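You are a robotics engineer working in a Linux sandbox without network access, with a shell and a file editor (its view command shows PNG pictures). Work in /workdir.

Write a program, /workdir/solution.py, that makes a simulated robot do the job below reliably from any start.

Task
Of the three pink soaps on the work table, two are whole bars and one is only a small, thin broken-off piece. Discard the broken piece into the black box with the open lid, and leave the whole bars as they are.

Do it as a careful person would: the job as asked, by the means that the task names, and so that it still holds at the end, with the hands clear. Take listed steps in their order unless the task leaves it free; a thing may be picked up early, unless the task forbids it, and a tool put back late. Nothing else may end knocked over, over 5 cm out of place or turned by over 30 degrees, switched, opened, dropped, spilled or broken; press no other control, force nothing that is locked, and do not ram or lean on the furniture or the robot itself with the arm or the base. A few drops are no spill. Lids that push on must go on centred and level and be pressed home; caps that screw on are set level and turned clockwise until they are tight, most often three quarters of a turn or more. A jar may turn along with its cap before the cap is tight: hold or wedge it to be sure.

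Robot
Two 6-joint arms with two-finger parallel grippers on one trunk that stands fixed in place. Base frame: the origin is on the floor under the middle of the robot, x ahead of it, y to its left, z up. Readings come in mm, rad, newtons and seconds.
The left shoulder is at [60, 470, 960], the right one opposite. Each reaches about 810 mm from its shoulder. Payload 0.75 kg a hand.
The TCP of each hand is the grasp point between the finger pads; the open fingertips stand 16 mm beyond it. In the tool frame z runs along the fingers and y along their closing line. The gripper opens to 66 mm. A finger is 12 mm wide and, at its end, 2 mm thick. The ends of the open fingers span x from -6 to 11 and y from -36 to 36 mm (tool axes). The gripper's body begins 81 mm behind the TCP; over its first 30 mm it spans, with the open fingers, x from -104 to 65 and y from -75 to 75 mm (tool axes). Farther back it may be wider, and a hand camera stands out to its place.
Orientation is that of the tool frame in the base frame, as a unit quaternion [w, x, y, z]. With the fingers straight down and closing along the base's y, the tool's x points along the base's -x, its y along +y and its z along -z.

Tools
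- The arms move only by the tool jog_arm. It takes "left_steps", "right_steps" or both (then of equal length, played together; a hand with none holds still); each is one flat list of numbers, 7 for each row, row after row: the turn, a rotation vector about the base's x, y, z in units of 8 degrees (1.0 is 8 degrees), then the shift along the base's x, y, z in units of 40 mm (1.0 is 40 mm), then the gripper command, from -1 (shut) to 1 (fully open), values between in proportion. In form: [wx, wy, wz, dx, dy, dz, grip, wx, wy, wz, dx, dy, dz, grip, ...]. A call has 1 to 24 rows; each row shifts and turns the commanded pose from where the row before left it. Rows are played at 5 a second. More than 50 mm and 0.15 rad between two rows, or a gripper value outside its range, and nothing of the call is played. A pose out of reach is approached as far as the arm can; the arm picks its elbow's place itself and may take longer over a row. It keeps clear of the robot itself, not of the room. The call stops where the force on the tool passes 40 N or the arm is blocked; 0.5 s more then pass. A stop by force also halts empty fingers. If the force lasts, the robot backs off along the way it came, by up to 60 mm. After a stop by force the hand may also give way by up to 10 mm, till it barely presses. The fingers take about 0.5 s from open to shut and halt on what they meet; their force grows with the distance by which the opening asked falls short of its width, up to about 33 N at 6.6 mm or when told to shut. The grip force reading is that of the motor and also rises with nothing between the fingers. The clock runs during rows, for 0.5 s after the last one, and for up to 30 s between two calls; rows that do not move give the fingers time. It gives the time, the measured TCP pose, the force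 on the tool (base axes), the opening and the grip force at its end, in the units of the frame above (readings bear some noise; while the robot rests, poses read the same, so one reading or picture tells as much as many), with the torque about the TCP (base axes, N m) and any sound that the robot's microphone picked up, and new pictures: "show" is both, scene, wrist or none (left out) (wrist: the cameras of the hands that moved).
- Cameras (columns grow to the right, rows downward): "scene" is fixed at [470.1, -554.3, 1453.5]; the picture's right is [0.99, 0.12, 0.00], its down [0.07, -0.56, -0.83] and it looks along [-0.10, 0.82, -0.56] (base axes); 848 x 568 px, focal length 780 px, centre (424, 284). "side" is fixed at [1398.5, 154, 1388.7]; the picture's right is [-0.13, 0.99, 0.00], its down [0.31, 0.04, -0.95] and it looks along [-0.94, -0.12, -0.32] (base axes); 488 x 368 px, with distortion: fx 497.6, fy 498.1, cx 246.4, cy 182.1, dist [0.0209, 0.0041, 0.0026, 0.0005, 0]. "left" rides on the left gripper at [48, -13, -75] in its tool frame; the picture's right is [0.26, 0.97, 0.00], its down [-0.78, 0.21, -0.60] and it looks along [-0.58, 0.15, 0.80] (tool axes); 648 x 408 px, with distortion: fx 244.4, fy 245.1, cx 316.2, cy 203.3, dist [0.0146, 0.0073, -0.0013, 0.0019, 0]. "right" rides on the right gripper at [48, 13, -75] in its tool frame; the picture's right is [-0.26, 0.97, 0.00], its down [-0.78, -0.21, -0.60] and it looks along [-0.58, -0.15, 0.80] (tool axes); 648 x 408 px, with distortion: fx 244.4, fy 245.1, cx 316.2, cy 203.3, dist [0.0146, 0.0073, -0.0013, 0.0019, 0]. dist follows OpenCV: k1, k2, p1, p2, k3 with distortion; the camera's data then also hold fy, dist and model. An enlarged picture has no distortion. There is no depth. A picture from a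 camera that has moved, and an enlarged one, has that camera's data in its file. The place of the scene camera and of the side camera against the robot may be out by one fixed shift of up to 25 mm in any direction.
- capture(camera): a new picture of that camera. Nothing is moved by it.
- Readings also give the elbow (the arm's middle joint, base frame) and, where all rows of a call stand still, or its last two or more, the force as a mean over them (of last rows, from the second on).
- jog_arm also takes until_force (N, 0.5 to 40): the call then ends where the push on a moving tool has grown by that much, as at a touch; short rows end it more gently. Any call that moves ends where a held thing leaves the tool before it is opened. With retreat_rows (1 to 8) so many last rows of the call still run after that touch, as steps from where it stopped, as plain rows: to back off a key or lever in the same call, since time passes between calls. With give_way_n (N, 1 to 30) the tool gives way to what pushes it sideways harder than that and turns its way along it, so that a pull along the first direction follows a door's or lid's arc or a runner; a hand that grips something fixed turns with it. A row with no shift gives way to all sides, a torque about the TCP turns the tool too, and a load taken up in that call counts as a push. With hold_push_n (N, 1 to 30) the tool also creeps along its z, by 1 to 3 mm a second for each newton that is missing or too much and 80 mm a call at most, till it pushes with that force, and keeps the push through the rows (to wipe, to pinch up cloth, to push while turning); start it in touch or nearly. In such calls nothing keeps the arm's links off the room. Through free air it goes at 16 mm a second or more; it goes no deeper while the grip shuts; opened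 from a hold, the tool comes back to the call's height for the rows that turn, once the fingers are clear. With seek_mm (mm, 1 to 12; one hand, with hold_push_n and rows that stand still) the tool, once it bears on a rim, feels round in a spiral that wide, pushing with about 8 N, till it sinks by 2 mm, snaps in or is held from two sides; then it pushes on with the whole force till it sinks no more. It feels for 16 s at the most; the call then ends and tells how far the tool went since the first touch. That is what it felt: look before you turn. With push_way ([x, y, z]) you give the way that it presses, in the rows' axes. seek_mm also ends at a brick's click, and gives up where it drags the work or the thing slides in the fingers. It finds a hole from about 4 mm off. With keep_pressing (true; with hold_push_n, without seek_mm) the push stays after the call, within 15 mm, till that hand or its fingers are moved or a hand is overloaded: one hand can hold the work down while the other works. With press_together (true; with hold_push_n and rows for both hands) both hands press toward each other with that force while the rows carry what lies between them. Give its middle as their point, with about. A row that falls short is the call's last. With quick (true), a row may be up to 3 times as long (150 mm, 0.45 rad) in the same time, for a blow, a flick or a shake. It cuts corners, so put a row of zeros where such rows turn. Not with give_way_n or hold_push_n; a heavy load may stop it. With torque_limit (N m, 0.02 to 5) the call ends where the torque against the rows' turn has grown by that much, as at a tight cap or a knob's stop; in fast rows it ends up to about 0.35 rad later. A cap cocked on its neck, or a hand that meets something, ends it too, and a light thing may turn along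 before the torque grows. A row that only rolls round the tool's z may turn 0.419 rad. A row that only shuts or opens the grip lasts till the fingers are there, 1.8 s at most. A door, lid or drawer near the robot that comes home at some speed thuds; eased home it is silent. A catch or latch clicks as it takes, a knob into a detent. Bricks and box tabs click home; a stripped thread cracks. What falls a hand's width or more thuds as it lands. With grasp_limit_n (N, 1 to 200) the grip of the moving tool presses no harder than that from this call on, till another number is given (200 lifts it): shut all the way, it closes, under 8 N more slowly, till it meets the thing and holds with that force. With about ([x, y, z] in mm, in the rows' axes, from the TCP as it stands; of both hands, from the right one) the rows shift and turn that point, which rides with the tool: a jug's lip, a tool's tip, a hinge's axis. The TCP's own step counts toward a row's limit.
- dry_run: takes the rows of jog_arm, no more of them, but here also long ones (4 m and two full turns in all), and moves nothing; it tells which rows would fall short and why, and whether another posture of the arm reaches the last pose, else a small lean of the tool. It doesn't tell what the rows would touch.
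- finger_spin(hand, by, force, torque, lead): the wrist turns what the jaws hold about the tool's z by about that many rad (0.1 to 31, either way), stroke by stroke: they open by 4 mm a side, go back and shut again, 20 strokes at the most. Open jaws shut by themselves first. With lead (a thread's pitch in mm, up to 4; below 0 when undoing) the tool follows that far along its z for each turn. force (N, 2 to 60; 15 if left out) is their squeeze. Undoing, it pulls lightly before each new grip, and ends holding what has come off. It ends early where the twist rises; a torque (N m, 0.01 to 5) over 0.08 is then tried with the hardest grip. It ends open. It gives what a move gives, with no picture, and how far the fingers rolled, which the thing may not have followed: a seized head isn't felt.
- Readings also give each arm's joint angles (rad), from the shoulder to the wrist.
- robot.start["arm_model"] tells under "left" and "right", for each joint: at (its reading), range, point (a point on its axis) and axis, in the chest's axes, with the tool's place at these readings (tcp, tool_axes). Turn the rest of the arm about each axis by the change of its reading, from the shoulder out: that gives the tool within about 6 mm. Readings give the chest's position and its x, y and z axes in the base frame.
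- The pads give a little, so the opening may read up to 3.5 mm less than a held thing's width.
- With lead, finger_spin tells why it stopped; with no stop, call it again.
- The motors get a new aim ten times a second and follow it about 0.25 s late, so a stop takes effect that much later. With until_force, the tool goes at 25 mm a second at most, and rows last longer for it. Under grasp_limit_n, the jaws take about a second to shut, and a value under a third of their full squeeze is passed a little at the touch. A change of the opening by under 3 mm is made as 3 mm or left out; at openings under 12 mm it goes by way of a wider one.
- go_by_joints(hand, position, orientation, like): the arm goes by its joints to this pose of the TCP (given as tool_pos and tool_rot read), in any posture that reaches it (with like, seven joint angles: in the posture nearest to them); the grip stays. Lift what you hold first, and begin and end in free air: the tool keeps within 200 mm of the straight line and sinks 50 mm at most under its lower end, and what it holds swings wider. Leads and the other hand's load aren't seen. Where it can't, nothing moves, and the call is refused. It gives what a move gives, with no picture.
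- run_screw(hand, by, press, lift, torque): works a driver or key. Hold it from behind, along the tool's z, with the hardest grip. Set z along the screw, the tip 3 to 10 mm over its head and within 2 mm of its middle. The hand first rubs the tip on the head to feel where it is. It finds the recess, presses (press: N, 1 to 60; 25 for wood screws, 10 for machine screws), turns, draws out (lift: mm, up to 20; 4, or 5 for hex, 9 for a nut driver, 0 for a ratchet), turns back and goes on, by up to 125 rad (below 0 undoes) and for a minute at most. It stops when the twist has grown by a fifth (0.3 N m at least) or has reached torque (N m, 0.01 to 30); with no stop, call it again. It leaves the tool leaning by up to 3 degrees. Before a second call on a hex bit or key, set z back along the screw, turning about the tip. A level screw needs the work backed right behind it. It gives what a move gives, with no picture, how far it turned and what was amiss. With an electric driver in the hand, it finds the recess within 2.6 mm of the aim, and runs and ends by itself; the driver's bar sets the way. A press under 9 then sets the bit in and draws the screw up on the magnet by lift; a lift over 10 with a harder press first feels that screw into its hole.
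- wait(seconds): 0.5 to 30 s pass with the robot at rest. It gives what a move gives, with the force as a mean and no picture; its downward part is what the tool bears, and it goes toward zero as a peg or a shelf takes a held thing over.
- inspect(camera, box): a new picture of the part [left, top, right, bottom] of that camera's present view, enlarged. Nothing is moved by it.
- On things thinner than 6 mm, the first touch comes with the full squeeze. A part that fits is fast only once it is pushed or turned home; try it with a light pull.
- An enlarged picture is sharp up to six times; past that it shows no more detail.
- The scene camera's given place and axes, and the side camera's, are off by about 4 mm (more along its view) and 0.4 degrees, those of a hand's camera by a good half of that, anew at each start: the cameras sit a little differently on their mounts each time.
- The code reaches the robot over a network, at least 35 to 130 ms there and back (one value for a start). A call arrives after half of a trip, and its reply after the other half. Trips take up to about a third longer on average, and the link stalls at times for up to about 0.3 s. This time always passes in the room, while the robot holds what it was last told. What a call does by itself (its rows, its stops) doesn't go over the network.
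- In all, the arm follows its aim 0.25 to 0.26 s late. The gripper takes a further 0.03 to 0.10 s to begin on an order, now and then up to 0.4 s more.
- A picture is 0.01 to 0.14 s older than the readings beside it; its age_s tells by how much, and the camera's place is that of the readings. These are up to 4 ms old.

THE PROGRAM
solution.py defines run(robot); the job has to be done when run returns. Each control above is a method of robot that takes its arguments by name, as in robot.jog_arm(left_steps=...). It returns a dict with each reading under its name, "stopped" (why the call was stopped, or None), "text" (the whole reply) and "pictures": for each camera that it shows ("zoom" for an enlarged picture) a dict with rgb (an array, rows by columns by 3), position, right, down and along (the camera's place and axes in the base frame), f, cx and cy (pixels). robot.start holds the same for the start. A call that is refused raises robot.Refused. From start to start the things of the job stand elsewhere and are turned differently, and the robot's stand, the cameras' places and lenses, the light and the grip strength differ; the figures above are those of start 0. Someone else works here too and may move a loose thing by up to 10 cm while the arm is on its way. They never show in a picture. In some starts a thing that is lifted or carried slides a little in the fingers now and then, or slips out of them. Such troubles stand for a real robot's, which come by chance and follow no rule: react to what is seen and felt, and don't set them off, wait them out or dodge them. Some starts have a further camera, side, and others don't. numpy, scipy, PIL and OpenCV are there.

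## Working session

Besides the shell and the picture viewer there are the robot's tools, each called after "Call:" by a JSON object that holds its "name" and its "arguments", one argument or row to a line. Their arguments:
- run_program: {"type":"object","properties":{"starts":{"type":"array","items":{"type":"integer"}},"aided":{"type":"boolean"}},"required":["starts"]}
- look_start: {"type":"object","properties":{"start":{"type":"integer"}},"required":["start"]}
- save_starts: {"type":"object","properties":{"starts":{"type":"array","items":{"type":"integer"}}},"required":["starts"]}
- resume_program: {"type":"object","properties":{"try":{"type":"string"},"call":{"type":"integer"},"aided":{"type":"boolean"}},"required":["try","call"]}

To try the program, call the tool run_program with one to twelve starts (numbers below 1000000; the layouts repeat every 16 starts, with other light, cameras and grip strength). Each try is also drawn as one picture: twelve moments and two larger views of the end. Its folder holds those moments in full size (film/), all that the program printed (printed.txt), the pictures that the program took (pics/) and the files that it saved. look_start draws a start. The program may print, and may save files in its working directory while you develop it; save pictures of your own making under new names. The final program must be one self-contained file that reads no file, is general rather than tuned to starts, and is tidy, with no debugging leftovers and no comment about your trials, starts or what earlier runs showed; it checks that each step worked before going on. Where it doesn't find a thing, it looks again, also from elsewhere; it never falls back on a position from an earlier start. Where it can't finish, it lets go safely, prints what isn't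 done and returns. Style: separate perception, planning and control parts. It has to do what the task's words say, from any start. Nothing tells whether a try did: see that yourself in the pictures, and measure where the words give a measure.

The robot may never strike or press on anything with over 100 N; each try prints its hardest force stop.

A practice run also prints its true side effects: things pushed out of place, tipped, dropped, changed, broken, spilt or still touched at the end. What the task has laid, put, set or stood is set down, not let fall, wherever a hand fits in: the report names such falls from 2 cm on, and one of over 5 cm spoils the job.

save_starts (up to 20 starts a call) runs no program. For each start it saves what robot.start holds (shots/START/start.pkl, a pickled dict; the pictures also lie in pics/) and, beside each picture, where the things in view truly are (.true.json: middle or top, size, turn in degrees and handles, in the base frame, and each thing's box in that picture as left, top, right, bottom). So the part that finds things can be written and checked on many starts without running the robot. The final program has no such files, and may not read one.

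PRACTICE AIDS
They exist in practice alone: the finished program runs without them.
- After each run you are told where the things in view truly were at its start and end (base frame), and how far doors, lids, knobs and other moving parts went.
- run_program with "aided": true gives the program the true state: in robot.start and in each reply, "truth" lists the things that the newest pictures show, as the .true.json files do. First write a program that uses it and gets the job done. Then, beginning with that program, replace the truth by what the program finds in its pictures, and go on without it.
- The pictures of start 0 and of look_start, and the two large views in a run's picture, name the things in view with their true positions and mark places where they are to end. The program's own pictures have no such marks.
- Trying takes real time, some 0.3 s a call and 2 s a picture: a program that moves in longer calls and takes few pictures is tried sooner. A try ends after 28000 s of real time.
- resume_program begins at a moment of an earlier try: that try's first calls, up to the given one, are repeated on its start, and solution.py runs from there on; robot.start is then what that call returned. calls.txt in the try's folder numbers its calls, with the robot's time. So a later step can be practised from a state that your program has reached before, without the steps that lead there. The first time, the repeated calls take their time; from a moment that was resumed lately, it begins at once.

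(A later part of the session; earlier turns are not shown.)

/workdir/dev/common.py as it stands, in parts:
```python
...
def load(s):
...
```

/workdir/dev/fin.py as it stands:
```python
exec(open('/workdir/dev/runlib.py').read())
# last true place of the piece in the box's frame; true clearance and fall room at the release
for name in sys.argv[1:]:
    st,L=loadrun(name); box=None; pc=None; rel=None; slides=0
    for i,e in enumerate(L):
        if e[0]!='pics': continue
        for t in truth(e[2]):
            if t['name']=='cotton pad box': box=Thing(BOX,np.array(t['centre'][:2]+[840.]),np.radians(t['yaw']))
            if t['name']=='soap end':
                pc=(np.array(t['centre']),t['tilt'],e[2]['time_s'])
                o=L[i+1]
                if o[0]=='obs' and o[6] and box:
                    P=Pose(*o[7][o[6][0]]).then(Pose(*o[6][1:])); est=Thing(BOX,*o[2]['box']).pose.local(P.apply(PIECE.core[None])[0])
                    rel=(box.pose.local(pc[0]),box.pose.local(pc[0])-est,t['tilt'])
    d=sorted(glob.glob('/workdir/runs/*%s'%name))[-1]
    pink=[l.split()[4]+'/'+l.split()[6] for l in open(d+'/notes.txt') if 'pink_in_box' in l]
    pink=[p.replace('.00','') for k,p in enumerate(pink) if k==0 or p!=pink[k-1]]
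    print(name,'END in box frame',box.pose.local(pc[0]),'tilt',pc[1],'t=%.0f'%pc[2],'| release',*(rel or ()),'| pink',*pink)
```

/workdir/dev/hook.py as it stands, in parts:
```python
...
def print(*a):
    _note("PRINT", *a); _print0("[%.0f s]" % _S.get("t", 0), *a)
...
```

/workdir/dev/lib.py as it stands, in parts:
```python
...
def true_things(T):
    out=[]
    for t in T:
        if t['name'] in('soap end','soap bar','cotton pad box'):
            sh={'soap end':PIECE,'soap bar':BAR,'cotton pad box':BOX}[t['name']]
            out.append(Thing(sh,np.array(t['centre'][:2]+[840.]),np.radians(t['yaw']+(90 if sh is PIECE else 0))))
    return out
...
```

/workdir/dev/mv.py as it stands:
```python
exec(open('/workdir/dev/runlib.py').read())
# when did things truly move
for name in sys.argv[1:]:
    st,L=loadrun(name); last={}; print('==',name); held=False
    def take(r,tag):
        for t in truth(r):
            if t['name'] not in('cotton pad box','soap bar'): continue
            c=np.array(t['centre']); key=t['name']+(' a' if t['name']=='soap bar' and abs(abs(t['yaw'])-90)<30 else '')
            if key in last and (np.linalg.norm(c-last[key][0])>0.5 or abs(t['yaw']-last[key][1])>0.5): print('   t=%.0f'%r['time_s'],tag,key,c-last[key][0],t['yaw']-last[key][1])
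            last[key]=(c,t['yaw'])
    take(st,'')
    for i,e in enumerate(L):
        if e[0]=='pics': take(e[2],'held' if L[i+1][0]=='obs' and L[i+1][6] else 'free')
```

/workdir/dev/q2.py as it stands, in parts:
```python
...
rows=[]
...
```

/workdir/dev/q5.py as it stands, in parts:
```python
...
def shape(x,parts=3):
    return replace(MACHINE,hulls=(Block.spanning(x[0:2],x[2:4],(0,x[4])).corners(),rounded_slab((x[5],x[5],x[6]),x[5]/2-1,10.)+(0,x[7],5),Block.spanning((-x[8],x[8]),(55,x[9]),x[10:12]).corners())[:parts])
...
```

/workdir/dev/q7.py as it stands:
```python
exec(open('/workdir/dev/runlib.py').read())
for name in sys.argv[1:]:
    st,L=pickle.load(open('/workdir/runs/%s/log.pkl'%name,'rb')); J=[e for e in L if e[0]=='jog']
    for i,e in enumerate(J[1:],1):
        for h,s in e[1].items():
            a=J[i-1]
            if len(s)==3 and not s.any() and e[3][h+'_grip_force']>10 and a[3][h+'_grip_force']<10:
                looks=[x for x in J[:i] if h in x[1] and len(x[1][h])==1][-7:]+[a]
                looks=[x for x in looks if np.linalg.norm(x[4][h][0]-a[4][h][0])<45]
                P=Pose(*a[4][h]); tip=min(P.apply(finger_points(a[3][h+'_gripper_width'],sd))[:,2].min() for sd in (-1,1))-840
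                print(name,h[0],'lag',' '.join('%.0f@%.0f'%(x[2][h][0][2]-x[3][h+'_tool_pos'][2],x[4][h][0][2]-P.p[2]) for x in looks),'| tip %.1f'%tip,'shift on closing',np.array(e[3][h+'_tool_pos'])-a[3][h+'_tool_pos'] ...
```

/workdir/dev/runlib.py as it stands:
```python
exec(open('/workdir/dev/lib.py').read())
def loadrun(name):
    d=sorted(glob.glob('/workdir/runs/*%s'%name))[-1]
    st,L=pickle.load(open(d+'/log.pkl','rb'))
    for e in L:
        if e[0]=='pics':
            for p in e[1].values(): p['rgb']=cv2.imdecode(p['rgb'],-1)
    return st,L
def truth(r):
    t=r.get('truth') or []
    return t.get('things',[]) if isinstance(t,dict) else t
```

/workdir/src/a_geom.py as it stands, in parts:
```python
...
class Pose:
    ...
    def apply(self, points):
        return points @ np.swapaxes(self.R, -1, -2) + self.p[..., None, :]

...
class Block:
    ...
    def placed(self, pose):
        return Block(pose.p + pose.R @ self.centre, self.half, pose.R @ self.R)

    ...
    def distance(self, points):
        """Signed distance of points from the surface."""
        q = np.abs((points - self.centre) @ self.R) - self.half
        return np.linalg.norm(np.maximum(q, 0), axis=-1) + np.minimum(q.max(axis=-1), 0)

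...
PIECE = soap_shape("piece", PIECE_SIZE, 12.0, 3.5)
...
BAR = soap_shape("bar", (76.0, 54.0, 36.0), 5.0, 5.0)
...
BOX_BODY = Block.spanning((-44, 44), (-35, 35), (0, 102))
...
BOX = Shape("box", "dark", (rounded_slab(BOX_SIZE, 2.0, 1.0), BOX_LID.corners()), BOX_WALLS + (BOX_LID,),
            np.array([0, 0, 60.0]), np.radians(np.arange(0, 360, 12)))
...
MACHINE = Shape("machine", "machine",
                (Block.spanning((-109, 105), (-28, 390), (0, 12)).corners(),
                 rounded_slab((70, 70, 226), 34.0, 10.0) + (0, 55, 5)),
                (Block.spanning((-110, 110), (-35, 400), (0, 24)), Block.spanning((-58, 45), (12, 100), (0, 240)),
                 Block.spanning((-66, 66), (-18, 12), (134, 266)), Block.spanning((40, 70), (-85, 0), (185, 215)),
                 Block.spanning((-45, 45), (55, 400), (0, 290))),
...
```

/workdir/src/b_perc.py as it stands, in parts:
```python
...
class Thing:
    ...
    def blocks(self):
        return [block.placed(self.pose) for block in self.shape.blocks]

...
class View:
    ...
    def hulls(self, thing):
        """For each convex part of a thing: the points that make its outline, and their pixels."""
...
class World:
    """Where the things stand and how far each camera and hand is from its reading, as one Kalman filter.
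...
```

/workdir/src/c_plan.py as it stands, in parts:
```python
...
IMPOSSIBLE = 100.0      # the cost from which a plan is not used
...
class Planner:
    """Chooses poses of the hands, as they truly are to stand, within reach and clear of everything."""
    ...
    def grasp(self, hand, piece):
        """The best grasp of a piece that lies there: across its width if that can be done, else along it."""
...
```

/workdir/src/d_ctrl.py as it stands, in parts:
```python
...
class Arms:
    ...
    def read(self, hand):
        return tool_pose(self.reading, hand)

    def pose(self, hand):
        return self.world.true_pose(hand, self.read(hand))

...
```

Call:
{"name": "run_program", "arguments": {
  "starts": [19,23,42,43,44,45,46,47,48,49,50,51],
  "aided": true
}}

```text
start 19: the program ran to its end; ended at 117 s after 73 calls; force stops 0; side effects: none; picture: runs/014_start19/film.png
truly, at the start (base frame, mm): soap end middle [408.0, 116.0, 847.0], turned 47.0 degrees; cotton pad box middle [618.0, 159.0, 891.0], turned 15.0 degrees; soap bar middle [450.0, 230.0, 858.0], turned 90.0 degrees; soap bar middle [450.0, -20.0, 858.0], turned 160.0 degrees; cotton pad box lid middle [612.0, 181.0, 984.0], turned to 80.0 degrees (shut 0.0, open 80.0); sewing machine stitch length dial middle [620.0, 335.0, 950.0], turned to 0.0 degrees (shut 0.0, open 120.0); sewing machine crank middle [680.0, 267.0, 1040.0], turned to -0.0 degrees (shut 0.0, open 360.0)
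truly, at the end (base frame, mm): soap end middle [598.0, 154.0, 867.0], turned 4.0 degrees; cotton pad box middle [620.0, 159.0, 891.0], turned 16.0 degrees; soap bar middle [450.0, 230.0, 858.0], turned 90.0 degrees; cotton pad box lid middle [614.0, 181.0, 984.0], turned to 80.0 degrees (shut 0.0, open 80.0); sewing machine stitch length dial middle [620.0, 335.0, 950.0], turned to 0.0 degrees (shut 0.0, open 120.0); sewing machine crank middle [680.0, 267.0, 1040.0], turned to -0.0 degrees (shut 0.0, open 360.0); linen napkin middle [569.0, -379.0, 852.0], its own corners [[709.0, -508.0, 853.0], [699.0, -248.0, 853.0], [436.0, -254.0, 853.0], [446.0, -514.0, 853.0]], 100% lying open; soap bar middle [450.0, -20.0, 858.0], turned 160.0 degrees
truly, parts that move: cotton pad box lid turns from 0 (shut) to 80 (open) degrees: 80 at the start, 80 to 80 on the way, 80 at the end; sewing machine stitch length dial turns from 0 (shut) to 120 (open) degrees: 0 at the start, 0 to 0 on the way, 0 at the end; sewing machine crank turns from 0 (shut) to 360 (open) degrees: -0 at the start, -0 to -0 on the way, -0 at the end; work table notions top drawer slides from 0 (shut) to 350 (open) mm: 0 at the start, 0 to 0 on the way, 0 at the end; presser foot slides from 0 (shut) to 25 (open) mm: 0 at the start, 0 to 0 on the way, 0 at the end; needle bar slides from 0 (shut) to 22 (open) mm: 0 at the start, 0 to 0 on the way, 0 at the end
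[33 s] Setback: the piece is no longer where it was.
[117 s] Done: the broken piece lies in the box, and the hands are clear.

start 23: the program ran to its end; ended at 85 s after 52 calls; force stops 0; side effects: none; picture: runs/014_start23/film.png
truly, at the start (base frame, mm): soap end middle [362.0, 97.0, 847.0], turned -62.0 degrees; cotton pad box middle [573.0, -144.0, 891.0], turned -13.0 degrees; soap bar middle [400.0, -70.0, 858.0], turned 160.0 degrees; cotton pad box lid middle [578.0, -122.0, 984.0], turned to 80.0 degrees (shut 0.0, open 80.0); soap bar middle [400.0, 180.0, 858.0], turned 90.0 degrees; sewing machine crank middle [630.0, 217.0, 1040.0], turned to -0.0 degrees (shut 0.0, open 360.0); sewing machine stitch length dial middle [570.0, 285.0, 950.0], turned to 0.0 degrees (shut 0.0, open 120.0); linen napkin middle [519.0, -429.0, 852.0], its own corners [[659.0, -558.0, 853.0], [649.0, -298.0, 853.0], [386.0, -304.0, 853.0], [396.0, -564.0, 853.0]], 100% lying open
truly, at the end (base frame, mm): soap end middle [571.0, -150.0, 867.0], turned 163.0 degrees; cotton pad box middle [573.0, -144.0, 891.0], turned -13.0 degrees; soap bar middle [400.0, 180.0, 858.0], turned 90.0 degrees; sewing machine stitch length dial middle [570.0, 285.0, 950.0], turned to 0.0 degrees (shut 0.0, open 120.0); sewing machine crank middle [630.0, 217.0, 1040.0], turned to -0.0 degrees (shut 0.0, open 360.0); cotton pad box lid middle [578.0, -122.0, 984.0], turned to 80.0 degrees (shut 0.0, open 80.0); soap bar middle [400.0, -70.0, 858.0], turned 160.0 degrees; linen napkin middle [519.0, -429.0, 852.0], its own corners [[659.0, -558.0, 853.0], [649.0, -298.0, 853.0], [386.0, -304.0, 853.0], [396.0, -564.0, 853.0]], 100% lying open; thread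 spool middle [370.0, 620.0, 865.0], turned 90.0 degrees; presser foot middle [634.0, 536.0, 1060.0], slid to 0.0 (shut 0.0, open 25.0)
truly, parts that move: cotton pad box lid turns from 0 (shut) to 80 (open) degrees: 80 at the start, 80 to 80 on the way, 80 at the end; sewing machine crank turns from 0 (shut) to 360 (open) degrees: -0 at the start, -0 to -0 on the way, -0 at the end; sewing machine stitch length dial turns from 0 (shut) to 120 (open) degrees: 0 at the start, 0 to 0 on the way, 0 at the end; presser foot slides from 0 (shut) to 25 (open) mm: 0 at the start, 0 to 0 on the way, 0 at the end; work table notions top drawer slides from 0 (shut) to 350 (open) mm: 0 at the start, 0 to 0 on the way, 0 at the end
[85 s] Done: the broken piece lies in the box, and the hands are clear.

start 42: the program ran to its end; ended at 134 s after 73 calls; force stops 0; side effects: none; picture: runs/014_start42/film.png
truly, at the start (base frame, mm): soap end middle [368.0, 43.0, 847.0], turned -125.0 degrees; cotton pad box middle [528.0, -94.0, 891.0], turned 125.0 degrees; cotton pad box lid middle [509.0, -107.0, 984.0], turned to 80.0 degrees (shut 0.0, open 80.0); soap bar middle [400.0, -70.0, 858.0], turned 160.0 degrees; soap bar middle [400.0, 180.0, 858.0], turned 90.0 degrees; sewing machine crank middle [630.0, 217.0, 1040.0], turned to -0.0 degrees (shut 0.0, open 360.0); sewing machine stitch length dial middle [570.0, 285.0, 950.0], turned to 0.0 degrees (shut 0.0, open 120.0)
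truly, at the end (base frame, mm): cotton pad box middle [528.0, -94.0, 891.0], turned 125.0 degrees; soap bar middle [400.0, 180.0, 858.0], turned 90.0 degrees; sewing machine stitch length dial middle [570.0, 285.0, 950.0], turned to 0.0 degrees (shut 0.0, open 120.0); cotton pad box lid middle [509.0, -107.0, 984.0], turned to 80.0 degrees (shut 0.0, open 80.0); sewing machine crank middle [630.0, 217.0, 1040.0], turned to -0.0 degrees (shut 0.0, open 360.0); soap bar middle [400.0, -70.0, 858.0], turned 160.0 degrees; linen napkin middle [519.0, -429.0, 852.0], its own corners [[659.0, -558.0, 853.0], [649.0, -298.0, 853.0], [386.0, -304.0, 853.0], [396.0, -564.0, 853.0]], 100% lying open; thread spool middle [370.0, 620.0, 865.0], turned 90.0 degrees; presser foot middle [634.0, 536.0, 1060.0], slid to 0.0 (shut 0.0, open 25.0); needle bar middle [612.0, 536.0, 955.0], slid to 0.0 (shut 0.0, open 22.0)
truly, parts that move: cotton pad box lid turns from 0 (shut) to 80 (open) degrees: 80 at the start, 80 to 80 on the way, 80 at the end; sewing machine crank turns from 0 (shut) to 360 (open) degrees: -0 at the start, -0 to -0 on the way, -0 at the end; sewing machine stitch length dial turns from 0 (shut) to 120 (open) degrees: 0 at the start, 0 to 0 on the way, 0 at the end; presser foot slides from 0 (shut) to 25 (open) mm: 0 at the start, 0 to 0 on the way, 0 at the end; needle bar slides from 0 (shut) to 22 (open) mm: 0 at the start, 0 to 0 on the way, 0 at the end; work table notions top drawer slides from 0 (shut) to 350 (open) mm: 0 at the start, 0 to 0 on the way, 0 at the end
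[32 s] Setback: the piece is no longer where it was.
[134 s] Done: the broken piece lies in the box, and the hands are clear.

start 43: the program ran to its end; ended at 92 s after 54 calls; force stops 0; side effects: none; picture: runs/014_start43/film.png
truly, at the start (base frame, mm): soap end middle [485.0, 11.0, 847.0], turned -97.0 degrees; cotton pad box middle [561.0, -155.0, 891.0], turned -56.0 degrees; soap bar middle [400.0, -120.0, 858.0], turned 160.0 degrees; soap bar middle [400.0, 130.0, 858.0], turned 90.0 degrees; cotton pad box lid middle [580.0, -142.0, 984.0], turned to 80.0 degrees (shut 0.0, open 80.0); sewing machine crank middle [630.0, 167.0, 1040.0], turned to -0.0 degrees (shut 0.0, open 360.0); sewing machine stitch length dial middle [570.0, 235.0, 950.0], turned to 0.0 degrees (shut 0.0, open 120.0)
truly, at the end (base frame, mm): soap end middle [556.0, -143.0, 851.0], turned 142.0 degrees; cotton pad box middle [561.0, -154.0, 891.0], turned -56.0 degrees; soap bar middle [400.0, 130.0, 858.0], turned 90.0 degrees; sewing machine stitch length dial middle [570.0, 235.0, 950.0], turned to 0.0 degrees (shut 0.0, open 120.0); soap bar middle [400.0, -120.0, 858.0], turned 160.0 degrees; cotton pad box lid middle [580.0, -142.0, 984.0], turned to 80.0 degrees (shut 0.0, open 80.0); thread spool middle [370.0, 570.0, 865.0], turned 90.0 degrees; sewing machine crank middle [630.0, 167.0, 1040.0], turned to -0.0 degrees (shut 0.0, open 360.0); presser foot middle [634.0, 486.0, 1060.0], slid to 0.0 (shut 0.0, open 25.0); linen napkin middle [519.0, -479.0, 852.0], its own corners [[659.0, -608.0, 853.0], [649.0, -348.0, 853.0], [386.0, -354.0, 853.0], [396.0, -614.0, 853.0]], 100% lying open; needle bar middle [612.0, 486.0,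 955.0], slid to 0.0 (shut 0.0, open 22.0); thread spool middle [370.0, 625.0, 865.0], turned 90.0 degrees
truly, parts that move: cotton pad box lid turns from 0 (shut) to 80 (open) degrees: 80 at the start, 80 to 80 on the way, 80 at the end; sewing machine crank turns from 0 (shut) to 360 (open) degrees: -0 at the start, -0 to -0 on the way, -0 at the end; sewing machine stitch length dial turns from 0 (shut) to 120 (open) degrees: 0 at the start, 0 to 0 on the way, 0 at the end; presser foot slides from 0 (shut) to 25 (open) mm: 0 at the start, 0 to 0 on the way, 0 at the end; needle bar slides from 0 (shut) to 22 (open) mm: 0 at the start, 0 to 0 on the way, 0 at the end; work table notions top drawer slides from 0 (shut) to 350 (open) mm: 0 at the start, 0 to 0 on the way, 0 at the end
[91 s] Done: the broken piece lies in the box, and the hands are clear.

start 44: the program ran to its end; ended at 129 s after 69 calls; force stops 0; side effects: none; picture: runs/014_start44/film.png
truly, at the start (base frame, mm): soap end middle [470.0, 61.0, 847.0], turned -19.0 degrees; cotton pad box middle [599.0, 0.0, 891.0], turned 35.0 degrees; soap bar middle [450.0, -70.0, 858.0], turned 160.0 degrees; soap bar middle [450.0, 180.0, 858.0], turned 90.0 degrees; cotton pad box lid middle [586.0, 19.0, 984.0], turned to 80.0 degrees (shut 0.0, open 80.0); sewing machine stitch length dial middle [620.0, 285.0, 950.0], turned to 0.0 degrees (shut 0.0, open 120.0); sewing machine crank middle [680.0, 217.0, 1040.0], turned to -0.0 degrees (shut 0.0, open 360.0)
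truly, at the end (base frame, mm): soap end middle [593.0, 16.0, 860.0], turned 13.0 degrees; cotton pad box middle [599.0, 0.0, 891.0], turned 36.0 degrees; soap bar middle [450.0, 180.0, 858.0], turned 90.0 degrees; sewing machine stitch length dial middle [620.0, 285.0, 950.0], turned to 0.0 degrees (shut 0.0, open 120.0); soap bar middle [450.0, -70.0, 858.0], turned 160.0 degrees; linen napkin middle [569.0, -429.0, 852.0], its own corners [[709.0, -558.0, 853.0], [699.0, -298.0, 853.0], [436.0, -304.0, 853.0], [446.0, -564.0, 853.0]], 100% lying open; sewing machine crank middle [680.0, 217.0, 1040.0], turned to -0.0 degrees (shut 0.0, open 360.0); thread spool middle [420.0, 620.0, 865.0], turned 90.0 degrees
truly, parts that move: cotton pad box lid turns from 0 (shut) to 80 (open) degrees: 80 at the start, 80 to 80 on the way, 80 at the end; sewing machine stitch length dial turns from 0 (shut) to 120 (open) degrees: 0 at the start, 0 to 0 on the way, 0 at the end; sewing machine crank turns from 0 (shut) to 360 (open) degrees: -0 at the start, -0 to -0 on the way, -0 at the end; work table notions top drawer slides from 0 (shut) to 350 (open) mm: 0 at the start, 0 to 0 on the way, 0 at the end
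[32 s] Setback: the piece is no longer where it was.
[129 s] Done: the broken piece lies in the box, and the hands are clear.

start 45: the program ran to its end; ended at 117 s after 71 calls; force stops 0; side effects: none; picture: runs/014_start45/film.png
truly, at the start (base frame, mm): soap end middle [424.0, 28.0, 847.0], turned -154.0 degrees; cotton pad box middle [525.0, 34.0, 891.0], turned 112.0 degrees; cotton pad box lid middle [504.0, 25.0, 984.0], turned to 80.0 degrees (shut 0.0, open 80.0); soap bar middle [400.0, -70.0, 858.0], turned 160.0 degrees; soap bar middle [400.0, 180.0, 858.0], turned 90.0 degrees; sewing machine crank middle [630.0, 217.0, 1040.0], turned to -0.0 degrees (shut 0.0, open 360.0); sewing machine stitch length dial middle [570.0, 285.0, 950.0], turned to 0.0 degrees (shut 0.0, open 120.0)
truly, at the end (base frame, mm): cotton pad box middle [525.0, 34.0, 891.0], turned 112.0 degrees; soap bar middle [400.0, 180.0, 858.0], turned 90.0 degrees; sewing machine stitch length dial middle [570.0, 285.0, 950.0], turned to 0.0 degrees (shut 0.0, open 120.0); sewing machine crank middle [630.0, 217.0, 1040.0], turned to -0.0 degrees (shut 0.0, open 360.0); soap bar middle [400.0, -70.0, 858.0], turned 160.0 degrees; linen napkin middle [519.0, -429.0, 852.0], its own corners [[659.0, -558.0, 853.0], [649.0, -298.0, 853.0], [386.0, -304.0, 853.0], [396.0, -564.0, 853.0]], 100% lying open; cotton pad box lid middle [504.0, 25.0, 984.0], turned to 80.0 degrees (shut 0.0, open 80.0); presser foot middle [634.0, 536.0, 1060.0], slid to 0.0 (shut 0.0, open 25.0); thread spool middle [370.0, 620.0, 865.0], turned 90.0 degrees
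truly, parts that move: cotton pad box lid turns from 0 (shut) to 80 (open) degrees: 80 at the start, 80 to 80 on the way, 80 at the end; sewing machine crank turns from 0 (shut) to 360 (open) degrees: -0 at the start, -0 to -0 on the way, -0 at the end; sewing machine stitch length dial turns from 0 (shut) to 120 (open) degrees: 0 at the start, 0 to 0 on the way, 0 at the end; presser foot slides from 0 (shut) to 25 (open) mm: 0 at the start, 0 to 0 on the way, 0 at the end; work table notions top drawer slides from 0 (shut) to 350 (open) mm: 0 at the start, 0 to 0 on the way, 0 at the end; needle bar slides from 0 (shut) to 22 (open) mm: 0 at the start, 0 to 0 on the way, 0 at the end
[32 s] Setback: the piece is no longer where it was.
[117 s] Done: the broken piece lies in the box, and the hands are clear.

start 46: the program ran to its end; ended at 101 s after 58 calls; force stops 0; side effects: none; picture: runs/014_start46/film.png
truly, at the start (base frame, mm): soap end middle [452.0, 84.0, 847.0], turned 79.0 degrees; cotton pad box middle [535.0, -97.0, 891.0], turned -103.0 degrees; cotton pad box lid middle [557.0, -102.0, 984.0], turned to 80.0 degrees (shut 0.0, open 80.0); soap bar middle [400.0, -70.0, 858.0], turned 160.0 degrees; soap bar middle [400.0, 180.0, 858.0], turned 90.0 degrees; sewing machine crank middle [630.0, 217.0, 1040.0], turned to -0.0 degrees (shut 0.0, open 360.0); sewing machine stitch length dial middle [570.0, 285.0, 950.0], turned to 0.0 degrees (shut 0.0, open 120.0); linen napkin middle [519.0, -429.0, 852.0], its own corners [[659.0, -558.0, 853.0], [649.0, -298.0, 853.0], [386.0, -304.0, 853.0], [396.0, -564.0, 853.0]], 100% lying open
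truly, at the end (base frame, mm): soap end middle [524.0, -80.0, 867.0], turned -119.0 degrees; cotton pad box middle [535.0, -97.0, 891.0], turned -103.0 degrees; soap bar middle [400.0, 180.0, 858.0], turned 90.0 degrees; sewing machine stitch length dial middle [570.0, 285.0, 950.0], turned to 0.0 degrees (shut 0.0, open 120.0); sewing machine crank middle [630.0, 217.0, 1040.0], turned to -0.0 degrees (shut 0.0, open 360.0); cotton pad box lid middle [557.0, -102.0, 984.0], turned to 80.0 degrees (shut 0.0, open 80.0); soap bar middle [400.0, -70.0, 858.0], turned 160.0 degrees; linen napkin middle [519.0, -429.0, 852.0], its own corners [[659.0, -558.0, 853.0], [649.0, -298.0, 853.0], [386.0, -304.0, 853.0], [396.0, -564.0, 853.0]], 100% lying open; presser foot middle [634.0, 536.0, 1060.0], slid to 0.0 (shut 0.0, open 25.0); thread spool middle [370.0, 620.0, 865.0], turned 90.0 degrees
truly, parts that move: cotton pad box lid turns from 0 (shut) to 80 (open) degrees: 80 at the start, 80 to 80 on the way, 80 at the end; sewing machine crank turns from 0 (shut) to 360 (open) degrees: -0 at the start, -0 to -0 on the way, -0 at the end; sewing machine stitch length dial turns from 0 (shut) to 120 (open) degrees: 0 at the start, 0 to 0 on the way, 0 at the end; presser foot slides from 0 (shut) to 25 (open) mm: 0 at the start, 0 to 0 on the way, 0 at the end; work table notions top drawer slides from 0 (shut) to 350 (open) mm: 0 at the start, 0 to 0 on the way, 0 at the end
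[100 s] Done: the broken piece lies in the box, and the hands are clear.

start 47: the program ran to its end; ended at 97 s after 56 calls; force stops 0; side effects: none; picture: runs/014_start47/film.png
truly, at the start (base frame, mm): soap end middle [531.0, 64.0, 847.0], turned -172.0 degrees; cotton pad box middle [549.0, -84.0, 891.0], turned 40.0 degrees; soap bar middle [400.0, 180.0, 858.0], turned 90.0 degrees; cotton pad box lid middle [534.0, -67.0, 984.0], turned to 80.0 degrees (shut 0.0, open 80.0); soap bar middle [400.0, -70.0, 858.0], turned 160.0 degrees; sewing machine crank middle [630.0, 217.0, 1040.0], turned to -0.0 degrees (shut 0.0, open 360.0); sewing machine stitch length dial middle [570.0, 285.0, 950.0], turned to 0.0 degrees (shut 0.0, open 120.0)
truly, at the end (base frame, mm): cotton pad box middle [549.0, -85.0, 891.0], turned 40.0 degrees; soap bar middle [400.0, 180.0, 858.0], turned 90.0 degrees; sewing machine stitch length dial middle [570.0, 285.0, 950.0], turned to 0.0 degrees (shut 0.0, open 120.0); sewing machine crank middle [630.0, 217.0, 1040.0], turned to -0.0 degrees (shut 0.0, open 360.0); cotton pad box lid middle [534.0, -67.0, 984.0], turned to 80.0 degrees (shut 0.0, open 80.0); soap bar middle [400.0, -70.0, 858.0], turned 160.0 degrees; linen napkin middle [519.0, -429.0, 852.0], its own corners [[659.0, -558.0, 853.0], [649.0, -298.0, 853.0], [386.0, -304.0, 853.0], [396.0, -564.0, 853.0]], 100% lying open; thread spool middle [370.0, 620.0, 865.0], turned 90.0 degrees; presser foot middle [634.0, 536.0, 1060.0], slid to 0.0 (shut 0.0, open 25.0)
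truly, parts that move: cotton pad box lid turns from 0 (shut) to 80 (open) degrees: 80 at the start, 80 to 80 on the way, 80 at the end; sewing machine crank turns from 0 (shut) to 360 (open) degrees: -0 at the start, -0 to -0 on the way, -0 at the end; sewing machine stitch length dial turns from 0 (shut) to 120 (open) degrees: 0 at the start, 0 to 0 on the way, 0 at the end; presser foot slides from 0 (shut) to 25 (open) mm: 0 at the start, 0 to 0 on the way, 0 at the end; work table notions top drawer slides from 0 (shut) to 350 (open) mm: 0 at the start, 0 to 0 on the way, 0 at the end; needle bar slides from 0 (shut) to 22 (open) mm: 0 at the start, 0 to 0 on the way, 0 at the end
[97 s] Done: the broken piece lies in the box, and the hands are clear.

start 48: the program ran to its end; ended at 79 s after 50 calls; force stops 0; side effects: none; picture: runs/014_start48/film.png
truly, at the start (base frame, mm): soap end middle [385.0, 154.0, 847.0], turned -123.0 degrees; cotton pad box middle [570.0, -34.0, 891.0], turned 24.0 degrees; soap bar middle [400.0, 230.0, 858.0], turned 90.0 degrees; soap bar middle [400.0, -20.0, 858.0], turned 160.0 degrees; cotton pad box lid middle [561.0, -13.0, 984.0], turned to 80.0 degrees (shut 0.0, open 80.0); sewing machine crank middle [630.0, 267.0, 1040.0], turned to -0.0 degrees (shut 0.0, open 360.0); sewing machine stitch length dial middle [570.0, 335.0, 950.0], turned to 0.0 degrees (shut 0.0, open 120.0)
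truly, at the end (base frame, mm): soap end middle [578.0, -33.0, 851.0], turned 28.0 degrees; cotton pad box middle [571.0, -33.0, 891.0], turned 25.0 degrees; soap bar middle [400.0, 230.0, 858.0], turned 90.0 degrees; sewing machine stitch length dial middle [570.0, 335.0, 950.0], turned to 0.0 degrees (shut 0.0, open 120.0); sewing machine crank middle [630.0, 267.0, 1040.0], turned to -0.0 degrees (shut 0.0, open 360.0); linen napkin middle [519.0, -379.0, 852.0], its own corners [[659.0, -508.0, 853.0], [649.0, -248.0, 853.0], [386.0, -254.0, 853.0], [396.0, -514.0, 853.0]], 100% lying open; soap bar middle [400.0, -20.0, 858.0], turned 160.0 degrees
truly, parts that move: cotton pad box lid turns from 0 (shut) to 80 (open) degrees: 80 at the start, 80 to 80 on the way, 80 at the end; sewing machine crank turns from 0 (shut) to 360 (open) degrees: -0 at the start, -0 to -0 on the way, -0 at the end; sewing machine stitch length dial turns from 0 (shut) to 120 (open) degrees: 0 at the start, 0 to 0 on the way, 0 at the end; work table notions top drawer slides from 0 (shut) to 350 (open) mm: 0 at the start, 0 to 0 on the way, 0 at the end
[79 s] Done: the broken piece lies in the box, and the hands are clear.

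start 49: the program ran to its end; ended at 95 s after 56 calls; force stops 0; side effects: none; picture: runs/014_start49/film.png
truly, at the start (base frame, mm): soap end middle [504.0, 0.0, 847.0], turned 19.0 degrees; cotton pad box middle [523.0, -99.0, 891.0], turned 23.0 degrees; cotton pad box lid middle [514.0, -78.0, 984.0], turned to 80.0 degrees (shut 0.0, open 80.0); soap bar middle [400.0, 180.0, 858.0], turned 90.0 degrees; soap bar middle [400.0, -70.0, 858.0], turned 160.0 degrees; sewing machine crank middle [630.0, 217.0, 1040.0], turned to -0.0 degrees (shut 0.0, open 360.0); sewing machine stitch length dial middle [570.0, 285.0, 950.0], turned to 0.0 degrees (shut 0.0, open 120.0); linen napkin middle [519.0, -429.0, 852.0], its own corners [[659.0, -558.0, 853.0], [649.0, -298.0, 853.0], [386.0, -304.0, 853.0], [396.0, -564.0, 853.0]], 100% lying open
truly, at the end (base frame, mm): soap end middle [527.0, -119.0, 867.0], turned -153.0 degrees; cotton pad box middle [523.0, -99.0, 891.0], turned 23.0 degrees; soap bar middle [400.0, 180.0, 858.0], turned 90.0 degrees; sewing machine stitch length dial middle [570.0, 285.0, 950.0], turned to 0.0 degrees (shut 0.0, open 120.0); cotton pad box lid middle [514.0, -78.0, 984.0], turned to 80.0 degrees (shut 0.0, open 80.0); sewing machine crank middle [630.0, 217.0, 1040.0], turned to -0.0 degrees (shut 0.0, open 360.0); soap bar middle [400.0, -70.0, 858.0], turned 160.0 degrees; linen napkin middle [519.0, -429.0, 852.0], its own corners [[659.0, -558.0, 853.0], [649.0, -298.0, 853.0], [386.0, -304.0, 853.0], [396.0, -564.0, 853.0]], 100% lying open; thread spool middle [370.0, 620.0, 865.0], turned 90.0 degrees; presser foot middle [634.0, 536.0, 1060.0], slid to 0.0 (shut 0.0, open 25.0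); needle bar middle [612.0, 536.0, 955.0], slid to 0.0 (shut 0.0, open 22.0)
truly, parts that move: cotton pad box lid turns from 0 (shut) to 80 (open) degrees: 80 at the start, 80 to 80 on the way, 80 at the end; sewing machine crank turns from 0 (shut) to 360 (open) degrees: -0 at the start, -0 to -0 on the way, -0 at the end; sewing machine stitch length dial turns from 0 (shut) to 120 (open) degrees: 0 at the start, 0 to 0 on the way, 0 at the end; presser foot slides from 0 (shut) to 25 (open) mm: 0 at the start, 0 to 0 on the way, 0 at the end; work table notions top drawer slides from 0 (shut) to 350 (open) mm: 0 at the start, 0 to 0 on the way, 0 at the end; needle bar slides from 0 (shut) to 22 (open) mm: 0 at the start, 0 to 0 on the way, 0 at the end
[95 s] Done: the broken piece lies in the box, and the hands are clear.

start 50: the program ran to its end; ended at 92 s after 51 calls; force stops 0; side effects: none; picture: runs/014_start50/film.png
truly, at the start (base frame, mm): soap end middle [438.0, 92.0, 847.0], turned 127.0 degrees; cotton pad box middle [571.0, 100.0, 891.0], turned -118.0 degrees; soap bar middle [450.0, 180.0, 858.0], turned 90.0 degrees; soap bar middle [450.0, -70.0, 858.0], turned 160.0 degrees; cotton pad box lid middle [591.0, 89.0, 984.0], turned to 80.0 degrees (shut 0.0, open 80.0); sewing machine stitch length dial middle [620.0, 285.0, 950.0], turned to 0.0 degrees (shut 0.0, open 120.0); sewing machine crank middle [680.0, 217.0, 1040.0], turned to -0.0 degrees (shut 0.0, open 360.0)
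truly, at the end (base frame, mm): soap end middle [586.0, 112.0, 851.0], turned -74.0 degrees; cotton pad box middle [571.0, 100.0, 891.0], turned -118.0 degrees; soap bar middle [450.0, 180.0, 858.0], turned 90.0 degrees; sewing machine stitch length dial middle [620.0, 285.0, 950.0], turned to 0.0 degrees (shut 0.0, open 120.0); cotton pad box lid middle [591.0, 89.0, 984.0], turned to 80.0 degrees (shut 0.0, open 80.0); soap bar middle [450.0, -70.0, 858.0], turned 160.0 degrees; sewing machine crank middle [680.0, 217.0, 1040.0], turned to -0.0 degrees (shut 0.0, open 360.0); thread spool middle [420.0, 620.0, 865.0], turned 90.0 degrees; linen napkin middle [569.0, -429.0, 852.0], its own corners [[709.0, -558.0, 853.0], [699.0, -298.0, 853.0], [436.0, -304.0, 853.0], [446.0, -564.0, 853.0]], 100% lying open
truly, parts that move: cotton pad box lid turns from 0 (shut) to 80 (open) degrees: 80 at the start, 80 to 80 on the way, 80 at the end; sewing machine stitch length dial turns from 0 (shut) to 120 (open) degrees: 0 at the start, 0 to 0 on the way, 0 at the end; sewing machine crank turns from 0 (shut) to 360 (open) degrees: -0 at the start, -0 to -0 on the way, -0 at the end; work table notions top drawer slides from 0 (shut) to 350 (open) mm: 0 at the start, 0 to 0 on the way, 0 at the end; needle bar slides from 0 (shut) to 22 (open) mm: 0 at the start, 0 to 0 on the way, 0 at the end; presser foot slides from 0 (shut) to 25 (open) mm: 0 at the start, 0 to 0 on the way, 0 at the end
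[91 s] Done: the broken piece lies in the box, and the hands are clear.

start 51: the program ran to its end; ended at 82 s after 51 calls; force stops 0; side effects: none; picture: runs/014_start51/film.png
truly, at the start (base frame, mm): soap end middle [408.0, 116.0, 847.0], turned 47.0 degrees; cotton pad box middle [618.0, 159.0, 891.0], turned 15.0 degrees; soap bar middle [450.0, 230.0, 858.0], turned 90.0 degrees; cotton pad box lid middle [612.0, 181.0, 984.0], turned to 80.0 degrees (shut 0.0, open 80.0); soap bar middle [450.0, -20.0, 858.0], turned 160.0 degrees; sewing machine stitch length dial middle [620.0, 335.0, 950.0], turned to 0.0 degrees (shut 0.0, open 120.0); sewing machine crank middle [680.0, 267.0, 1040.0], turned to -0.0 degrees (shut 0.0, open 360.0); linen napkin middle [569.0, -379.0, 852.0], its own corners [[709.0, -508.0, 853.0], [699.0, -248.0, 853.0], [436.0, -254.0, 853.0], [446.0, -514.0, 853.0]], 100% lying open
truly, at the end (base frame, mm): cotton pad box middle [616.0, 159.0, 891.0], turned 15.0 degrees; soap bar middle [450.0, 230.0, 858.0], turned 90.0 degrees; cotton pad box lid middle [610.0, 181.0, 984.0], turned to 80.0 degrees (shut 0.0, open 80.0); sewing machine stitch length dial middle [620.0, 335.0, 950.0], turned to 0.0 degrees (shut 0.0, open 120.0); linen napkin middle [569.0, -379.0, 852.0], its own corners [[709.0, -508.0, 853.0], [699.0, -248.0, 853.0], [436.0, -254.0, 853.0], [446.0, -514.0, 853.0]], 100% lying open; sewing machine crank middle [680.0, 267.0, 1040.0], turned to -0.0 degrees (shut 0.0, open 360.0); soap bar middle [450.0, -20.0, 858.0], turned 160.0 degrees
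truly, parts that move: cotton pad box lid turns from 0 (shut) to 80 (open) degrees: 80 at the start, 80 to 80 on the way, 80 at the end; sewing machine stitch length dial turns from 0 (shut) to 120 (open) degrees: 0 at the start, 0 to 0 on the way, 0 at the end; sewing machine crank turns from 0 (shut) to 360 (open) degrees: -0 at the start, -0 to -0 on the way, -0 at the end; work table notions top drawer slides from 0 (shut) to 350 (open) mm: 0 at the start, 0 to 0 on the way, 0 at the end; presser foot slides from 0 (shut) to 25 (open) mm: 0 at the start, 0 to 0 on the way, 0 at the end; needle bar slides from 0 (shut) to 22 (open) mm: 0 at the start, 0 to 0 on the way, 0 at the end
[82 s] Done: the broken piece lies in the box, and the hands are clear.
```

```bash
cd /workdir && export OMP_NUM_THREADS=1 OPENBLAS_NUM_THREADS=1 && R=$(cd runs; ls -d 014*); python dev/fin.py $R | cut -c1-200; python dev/mv.py $R; python dev/q7.py $R; grep -h -E "choose|route.*clr ([0-9]\.|1[0-4]\.|-)" runs/014*/notes.txt | cut -c1-100; grep -E "look.*new \['[a-z]" runs/014*/notes.txt | grep -v "look 0" | cut -c1-150
```

```text
014_start19 END in box frame [-22.5   1.3  27. ] tilt 90 t=117 | release [-12.5  -8.  207. ] [-1.3 -0.1  1.1] 90 | pink 176/488 704/4148
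014_start23 END in box frame [-0.6 -6.3 27. ] tilt 90 t=85 | release [  0.2  -1.  106. ] [ 0.2  2.3 -4.1] 76 | pink 832/3344
014_start42 END in box frame [11.2  5.6 11. ] tilt 0 t=134 | release [  9.7 -10.5 121. ] [-4.4  2.8 -2.6] 94 | pink 0/200 1564/4176
014_start43 END in box frame [-11.9   2.   11. ] tilt 0 t=91 | release [ -5.6  -4.7 108. ] [-1.3 -0.  -3. ] 75 | pink 1380/3648
014_start44 END in box frame [ 4.6 16.5 20. ] tilt 90 t=129 | release [ -7.7  -9.3 123. ] [ 6.3  3.7 -0.3] 103 | pink 0/0 964/4408
014_start45 END in box frame [ 8.4  7.4 11. ] tilt 0 t=106 | release [  6.3  -5.8 204. ] [1.7 0.  1.7] 80 | pink 0/0 1496/4256
014_start46 END in box frame [-14.1 -14.5  27. ] tilt 90 t=100 | release [-12.3  -9.  125. ] [1.2 0.3 1.1] 75 | pink 0/1296 788/4176
014_start47 END in box frame [-12.3  -5.3  11. ] tilt 180 t=97 | release [  2.1  -8.3 210. ] [-2.6 -2.7 -1.1] 68 | pink 0/0 1036/4292
014_start48 END in box frame [ 6.3 -3.  11. ] tilt 0 t=79 | release [-10.   -7.6 119. ] [-0.7  2.3  0.5] 110 | pink 204/1260
014_start49 END in box frame [ -4.1 -20.   27. ] tilt 90 t=95 | release [ -2.7  -6.4 195. ] [-1.1 -2.1 -3. ] 104 | pink 0/0 660/4176
014_start50 END in box frame [-17.6   7.6  11. ] tilt 0 t=91 | release [  2.  -8. 121.] [-2.4  1.8  1.5] 74 | pink 0/0 1120/4408
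014_start51 END in box frame [ 8.4 -7.4 11. ] tilt 180 t=82 | release [ -4.   -7.2 207. ] [1.7 0.8 0. ] 87 | pink 16/264 1344/3800
== 014_start19
   t=102 free cotton pad box [2. 0. 0.] 1.0
== 014_start23
   t=67 held cotton pad box [0. 0. 0.] 1.0
   t=74 free cotton pad box [0. 0. 0.] -1.0
== 014_start42
== 014_start43
   t=79 free cotton pad box [0. 1. 0.] 0.0
== 014_start44
   t=107 free cotton pad box [0. 0. 0.] 1.0
== 014_start45
== 014_start46
== 014_start47
   t=70 free cotton pad box [ 0. -1.  0.] 0.0
== 014_start48
   t=68 free cotton pad box [1. 1. 0.] 1.0
== 014_start49
== 014_start50
== 014_start51
   t=67 free cotton pad box [-2.  0.  0.] 0.0
014_start19 l lag -1@28 4@9 -3@0 -3@0 | tip 3.2 shift on closing [-1.6 -1.6 -0.1]
014_start23 r lag 2@23 2@8 -2@0 -2@0 | tip 3.3 shift on closing [ 2.  -0.2 -0.1]
014_start42 l lag -3@30 -2@11 -5@0 -5@0 | tip 1.7 shift on closing [ 0.5  1.6 -0.1]
014_start43 r lag 3@24 3@9 3@0 3@0 | tip 1.7 shift on closing [ 0.8  1.  -0.2]
014_start44 r lag 1@30 2@10 3@0 3@0 | tip 1.3 shift on closing [0.6 0.9 0.6]
014_start45 l lag -4@30 -5@12 -6@0 -6@0 | tip 2.4 shift on closing [ 0.  -0.1 -0.3]
014_start46 l lag -3@32 -4@14 -4@0 -4@0 | tip 0.9 shift on closing [ 0.1 -0.6  0.1]
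014_start47 l lag 1@30 3@8 3@0 3@0 | tip 2.0 shift on closing [ 0.8 -0.9 -0.1]
014_start48 r lag 2@22 2@10 2@0 2@0 | tip 1.5 shift on closing [0.4 0.2 0.2]
014_start49 l lag 0@27 1@9 1@0 1@0 | tip 2.4 shift on closing [0.9 0.  0.2]
014_start50 l lag -1@29 -3@13 -3@0 -3@0 | tip 2.7 shift on closing [ 0.5  0.5 -0.3]
014_start51 l lag -0@27 -3@11 -3@0 -3@0 | tip 2.6 shift on closing [ 0.2 -0.3 -0.4]
   8.3 choose 4.7s left 4.64 direct
  39.6 choose 5.0s left 4.86 direct
   8.1 choose 5.3s right 1.59 direct
   7.9 choose 5.8s right 4.37 direct
  39.5 choose 5.8s left 4.13 direct
   8.9 choose 7.5s right 2.48 direct
   7.2 choose 5.4s left 4.80 direct
  40.4 choose 5.7s right 4.30 direct
   8.1 choose 6.1s left 4.62 direct
  39.2 choose 6.1s left 4.01 direct
   7.9 choose 7.5s left 1.42 direct
   7.9 choose 5.9s left 5.82 direct
  42.9 route 0.9s left True len 305 clr 9.02
   7.7 choose 5.1s right 4.38 direct
   8.1 choose 5.8s left 5.05 direct
   7.8 choose 6.9s left 1.34 direct
   7.6 choose 4.8s left 4.58 direct
runs/014_start19/notes.txt:  33.1 look 4 sl - 0.6s new ['piece'] gone [] pe:0.99/0.91 bx:0.54/0.00 me:0.14/0.00 wit leriscsi doubt 1.0 1.4
runs/014_start42/notes.txt:  32.1 look 4 sr - 0.7s new ['piece'] gone [] pe:1.00/0.45 bx:0.74/0.02 me:0.00/0.26 wit riscsi doubt 1.0 1.3
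runs/014_start44/notes.txt:  31.6 look 3 sl - 0.4s new ['piece'] gone [] pe:0.61/0.24 bx:0.52/0.00 me:0.00/0.00 wit leriscsi doubt 1.6 1.5
runs/014_start45/notes.txt:  31.9 look 4 sl - 0.5s new ['piece'] gone [] pe:0.38/0.48 bx:0.61/0.27 me:0.33/0.00 wit leriscsi doubt 1.0 1.0
runs/014_start46/notes.txt:   7.9 look 1 sslr T 6.1s new ['machine'] gone [] pe:1.00/1.00/0.78/1.00 bx:0.63/0.53/0.33/0.77 me:0.08/0.09/0.37/0.45 wit 
```

```bash
cd /workdir && export OMP_NUM_THREADS=1 OPENBLAS_NUM_THREADS=1 && cat > dev/q8.py <<'EOF'
exec(open('/workdir/dev/runlib.py').read())
for name in sys.argv[1:]:
    st,L=pickle.load(open('/workdir/runs/%s/log.pkl'%name,'rb')); T=true_things(truth(st)); last=[t for t in T if t.shape is PIECE]
    last=last[0] if last else None
    for i,e in enumerate(L[:-1]):
        if e[0]=='pics':
            if L[i+1][0]=='obs' and L[i+1][6]: break
            TT=true_things(truth(e[2])); t=[t for t in TT if t.shape is PIECE]
            if t and last and np.linalg.norm(t[0].p-last.p)>6:
                pts=t[0].pose.apply(PIECE.hulls[0])
                print(name,'t=%.0f'%e[2]['time_s'],last.p[:2],'->',t[0].p[:2],'d %.0f'%np.linalg.norm(t[0].p-last.p),'turn %.0f'%np.degrees(t[0].yaw-last.yaw),'gaps',[(o.shape.name,round(min(b.distance(pts).min() for b in o.blocks()))) for o in TT if o.shape is not PIECE])
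            if t: last=t[0]
EOF
python dev/q8.py $(cd runs; ls -d 008* 010* 011* 012* 013* 014*)
```

```text
008_start3 t=36 [408. 116.] -> [489.  77.] d 90 turn 3 gaps [('box', 82), ('bar', 94), ('bar', 59)]
008_start5 t=43 [366.  25.] -> [460.  54.] d 98 turn 1 gaps [('box', 58), ('bar', 27), ('bar', 135)]
010_start10 t=33 [368.  43.] -> [432. 101.] d 86 turn -2 gaps [('box', 148), ('bar', 126), ('bar', 20)]
011_start8 t=32 [410. 110.] -> [388.  64.] d 51 turn 0 gaps [('box', 127), ('bar', 110), ('bar', 36)]
012_start22 t=35 [496. 205.] -> [542. 168.] d 59 turn 1 gaps [('box', 80), ('bar', 113), ('bar', 140)]
013_start37 t=30 [366.  25.] -> [431. -27.] d 83 turn 2 gaps [('box', 57), ('bar', 96), ('bar', 49)]
013_start39 t=31 [362.  97.] -> [352.  44.] d 54 turn 0 gaps [('box', 216), ('bar', 79), ('bar', 62)]
014_start19 t=33 [408. 116.] -> [483.  68.] d 89 turn 3 gaps [('box', 92), ('bar', 102), ('bar', 48)]
014_start42 t=32 [368.  43.] -> [421.  33.] d 54 turn 1 gaps [('box', 98), ('bar', 59), ('bar', 88)]
014_start44 t=32 [470.  61.] -> [498.   4.] d 64 turn 0 gaps [('box', 27), ('bar', 116), ('bar', 36)]
014_start45 t=32 [424.  28.] -> [412.  98.] d 71 turn 0 gaps [('box', 51), ('bar', 113), ('bar', 21)]
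```

```bash
cd /workdir && export OMP_NUM_THREADS=1 OPENBLAS_NUM_THREADS=1 && cat > dev/g2.py <<'EOF'
# how often the whole job can be planned after the piece has been moved by 50 to 100 mm
exec(open('/workdir/dev/runlib.py').read())
import time
rng=np.random.default_rng(int(sys.argv[2])); tot=np.zeros(2); t0=time.time(); rows=[]; cs=[]
for s in eval(sys.argv[1]):
    d,T=load(s); w=World(d); tr=true_things(T)
    w.things={'box':[t for t in tr if t.shape is BOX][0]}
    for i,t in enumerate([t for t in tr if t.shape is BAR]): w.things['bar %d'%(i+1)]=t
    cr=[t for t in T if 'crank' in t['name']][0]; m=w.things['machine']=Thing(MACHINE,np.array(cr['pivot'][:2]+[840.]),0.)
    pl=Planner(w); t0_=[t for t in tr if t.shape is PIECE][0]; n=0
    while n<30:
        a=rng.uniform(0,7); p=t0_.p+rng.uniform(50,100)*np.array([np.cos(a),np.sin(a),0]); t=Thing(PIECE,p,t0_.yaw)
        pts=t.pose.apply(PIECE.hulls[0])
        gap=min(bl.distance(pts).min() for o in w.things.values() if o.shape is not PIECE for bl in ([BOX_BODY.placed(o.pose)] if o.shape is BOX else o.blocks()))
        if p[0]<m.p[0]-275 or gap<12: continue
        n+=1; w.things['piece']=t
        c=pl.grasp('left',t).cost
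        if c>6: c=min(c,pl.grasp('right',t).cost)
        tot+=[c<IMPOSSIBLE,1]; cs.append(c)
        if c>=IMPOSSIBLE: rows.append((s,*p[:2].round(),round(np.degrees(t.yaw)),round(gap)))
print(tot,'%.0fs'%(time.time()-t0),np.percentile(cs,[50,90,95])); print(' '.join('%d:(%d,%d,%d|%d)'%r for r in rows))
EOF
(python dev/g2.py "range(8)" 1 > dev/o1.txt &); python dev/g2.py "range(8,16)" 2; sleep 30; cat dev/o1.txt
```

```text
[239. 240.] 187s [0.3 2.1 3.2]
15:(611,22,-82|50)
[239. 240.] 177s [0.4 2.4 3.4]
4:(616,151,145|23)
```

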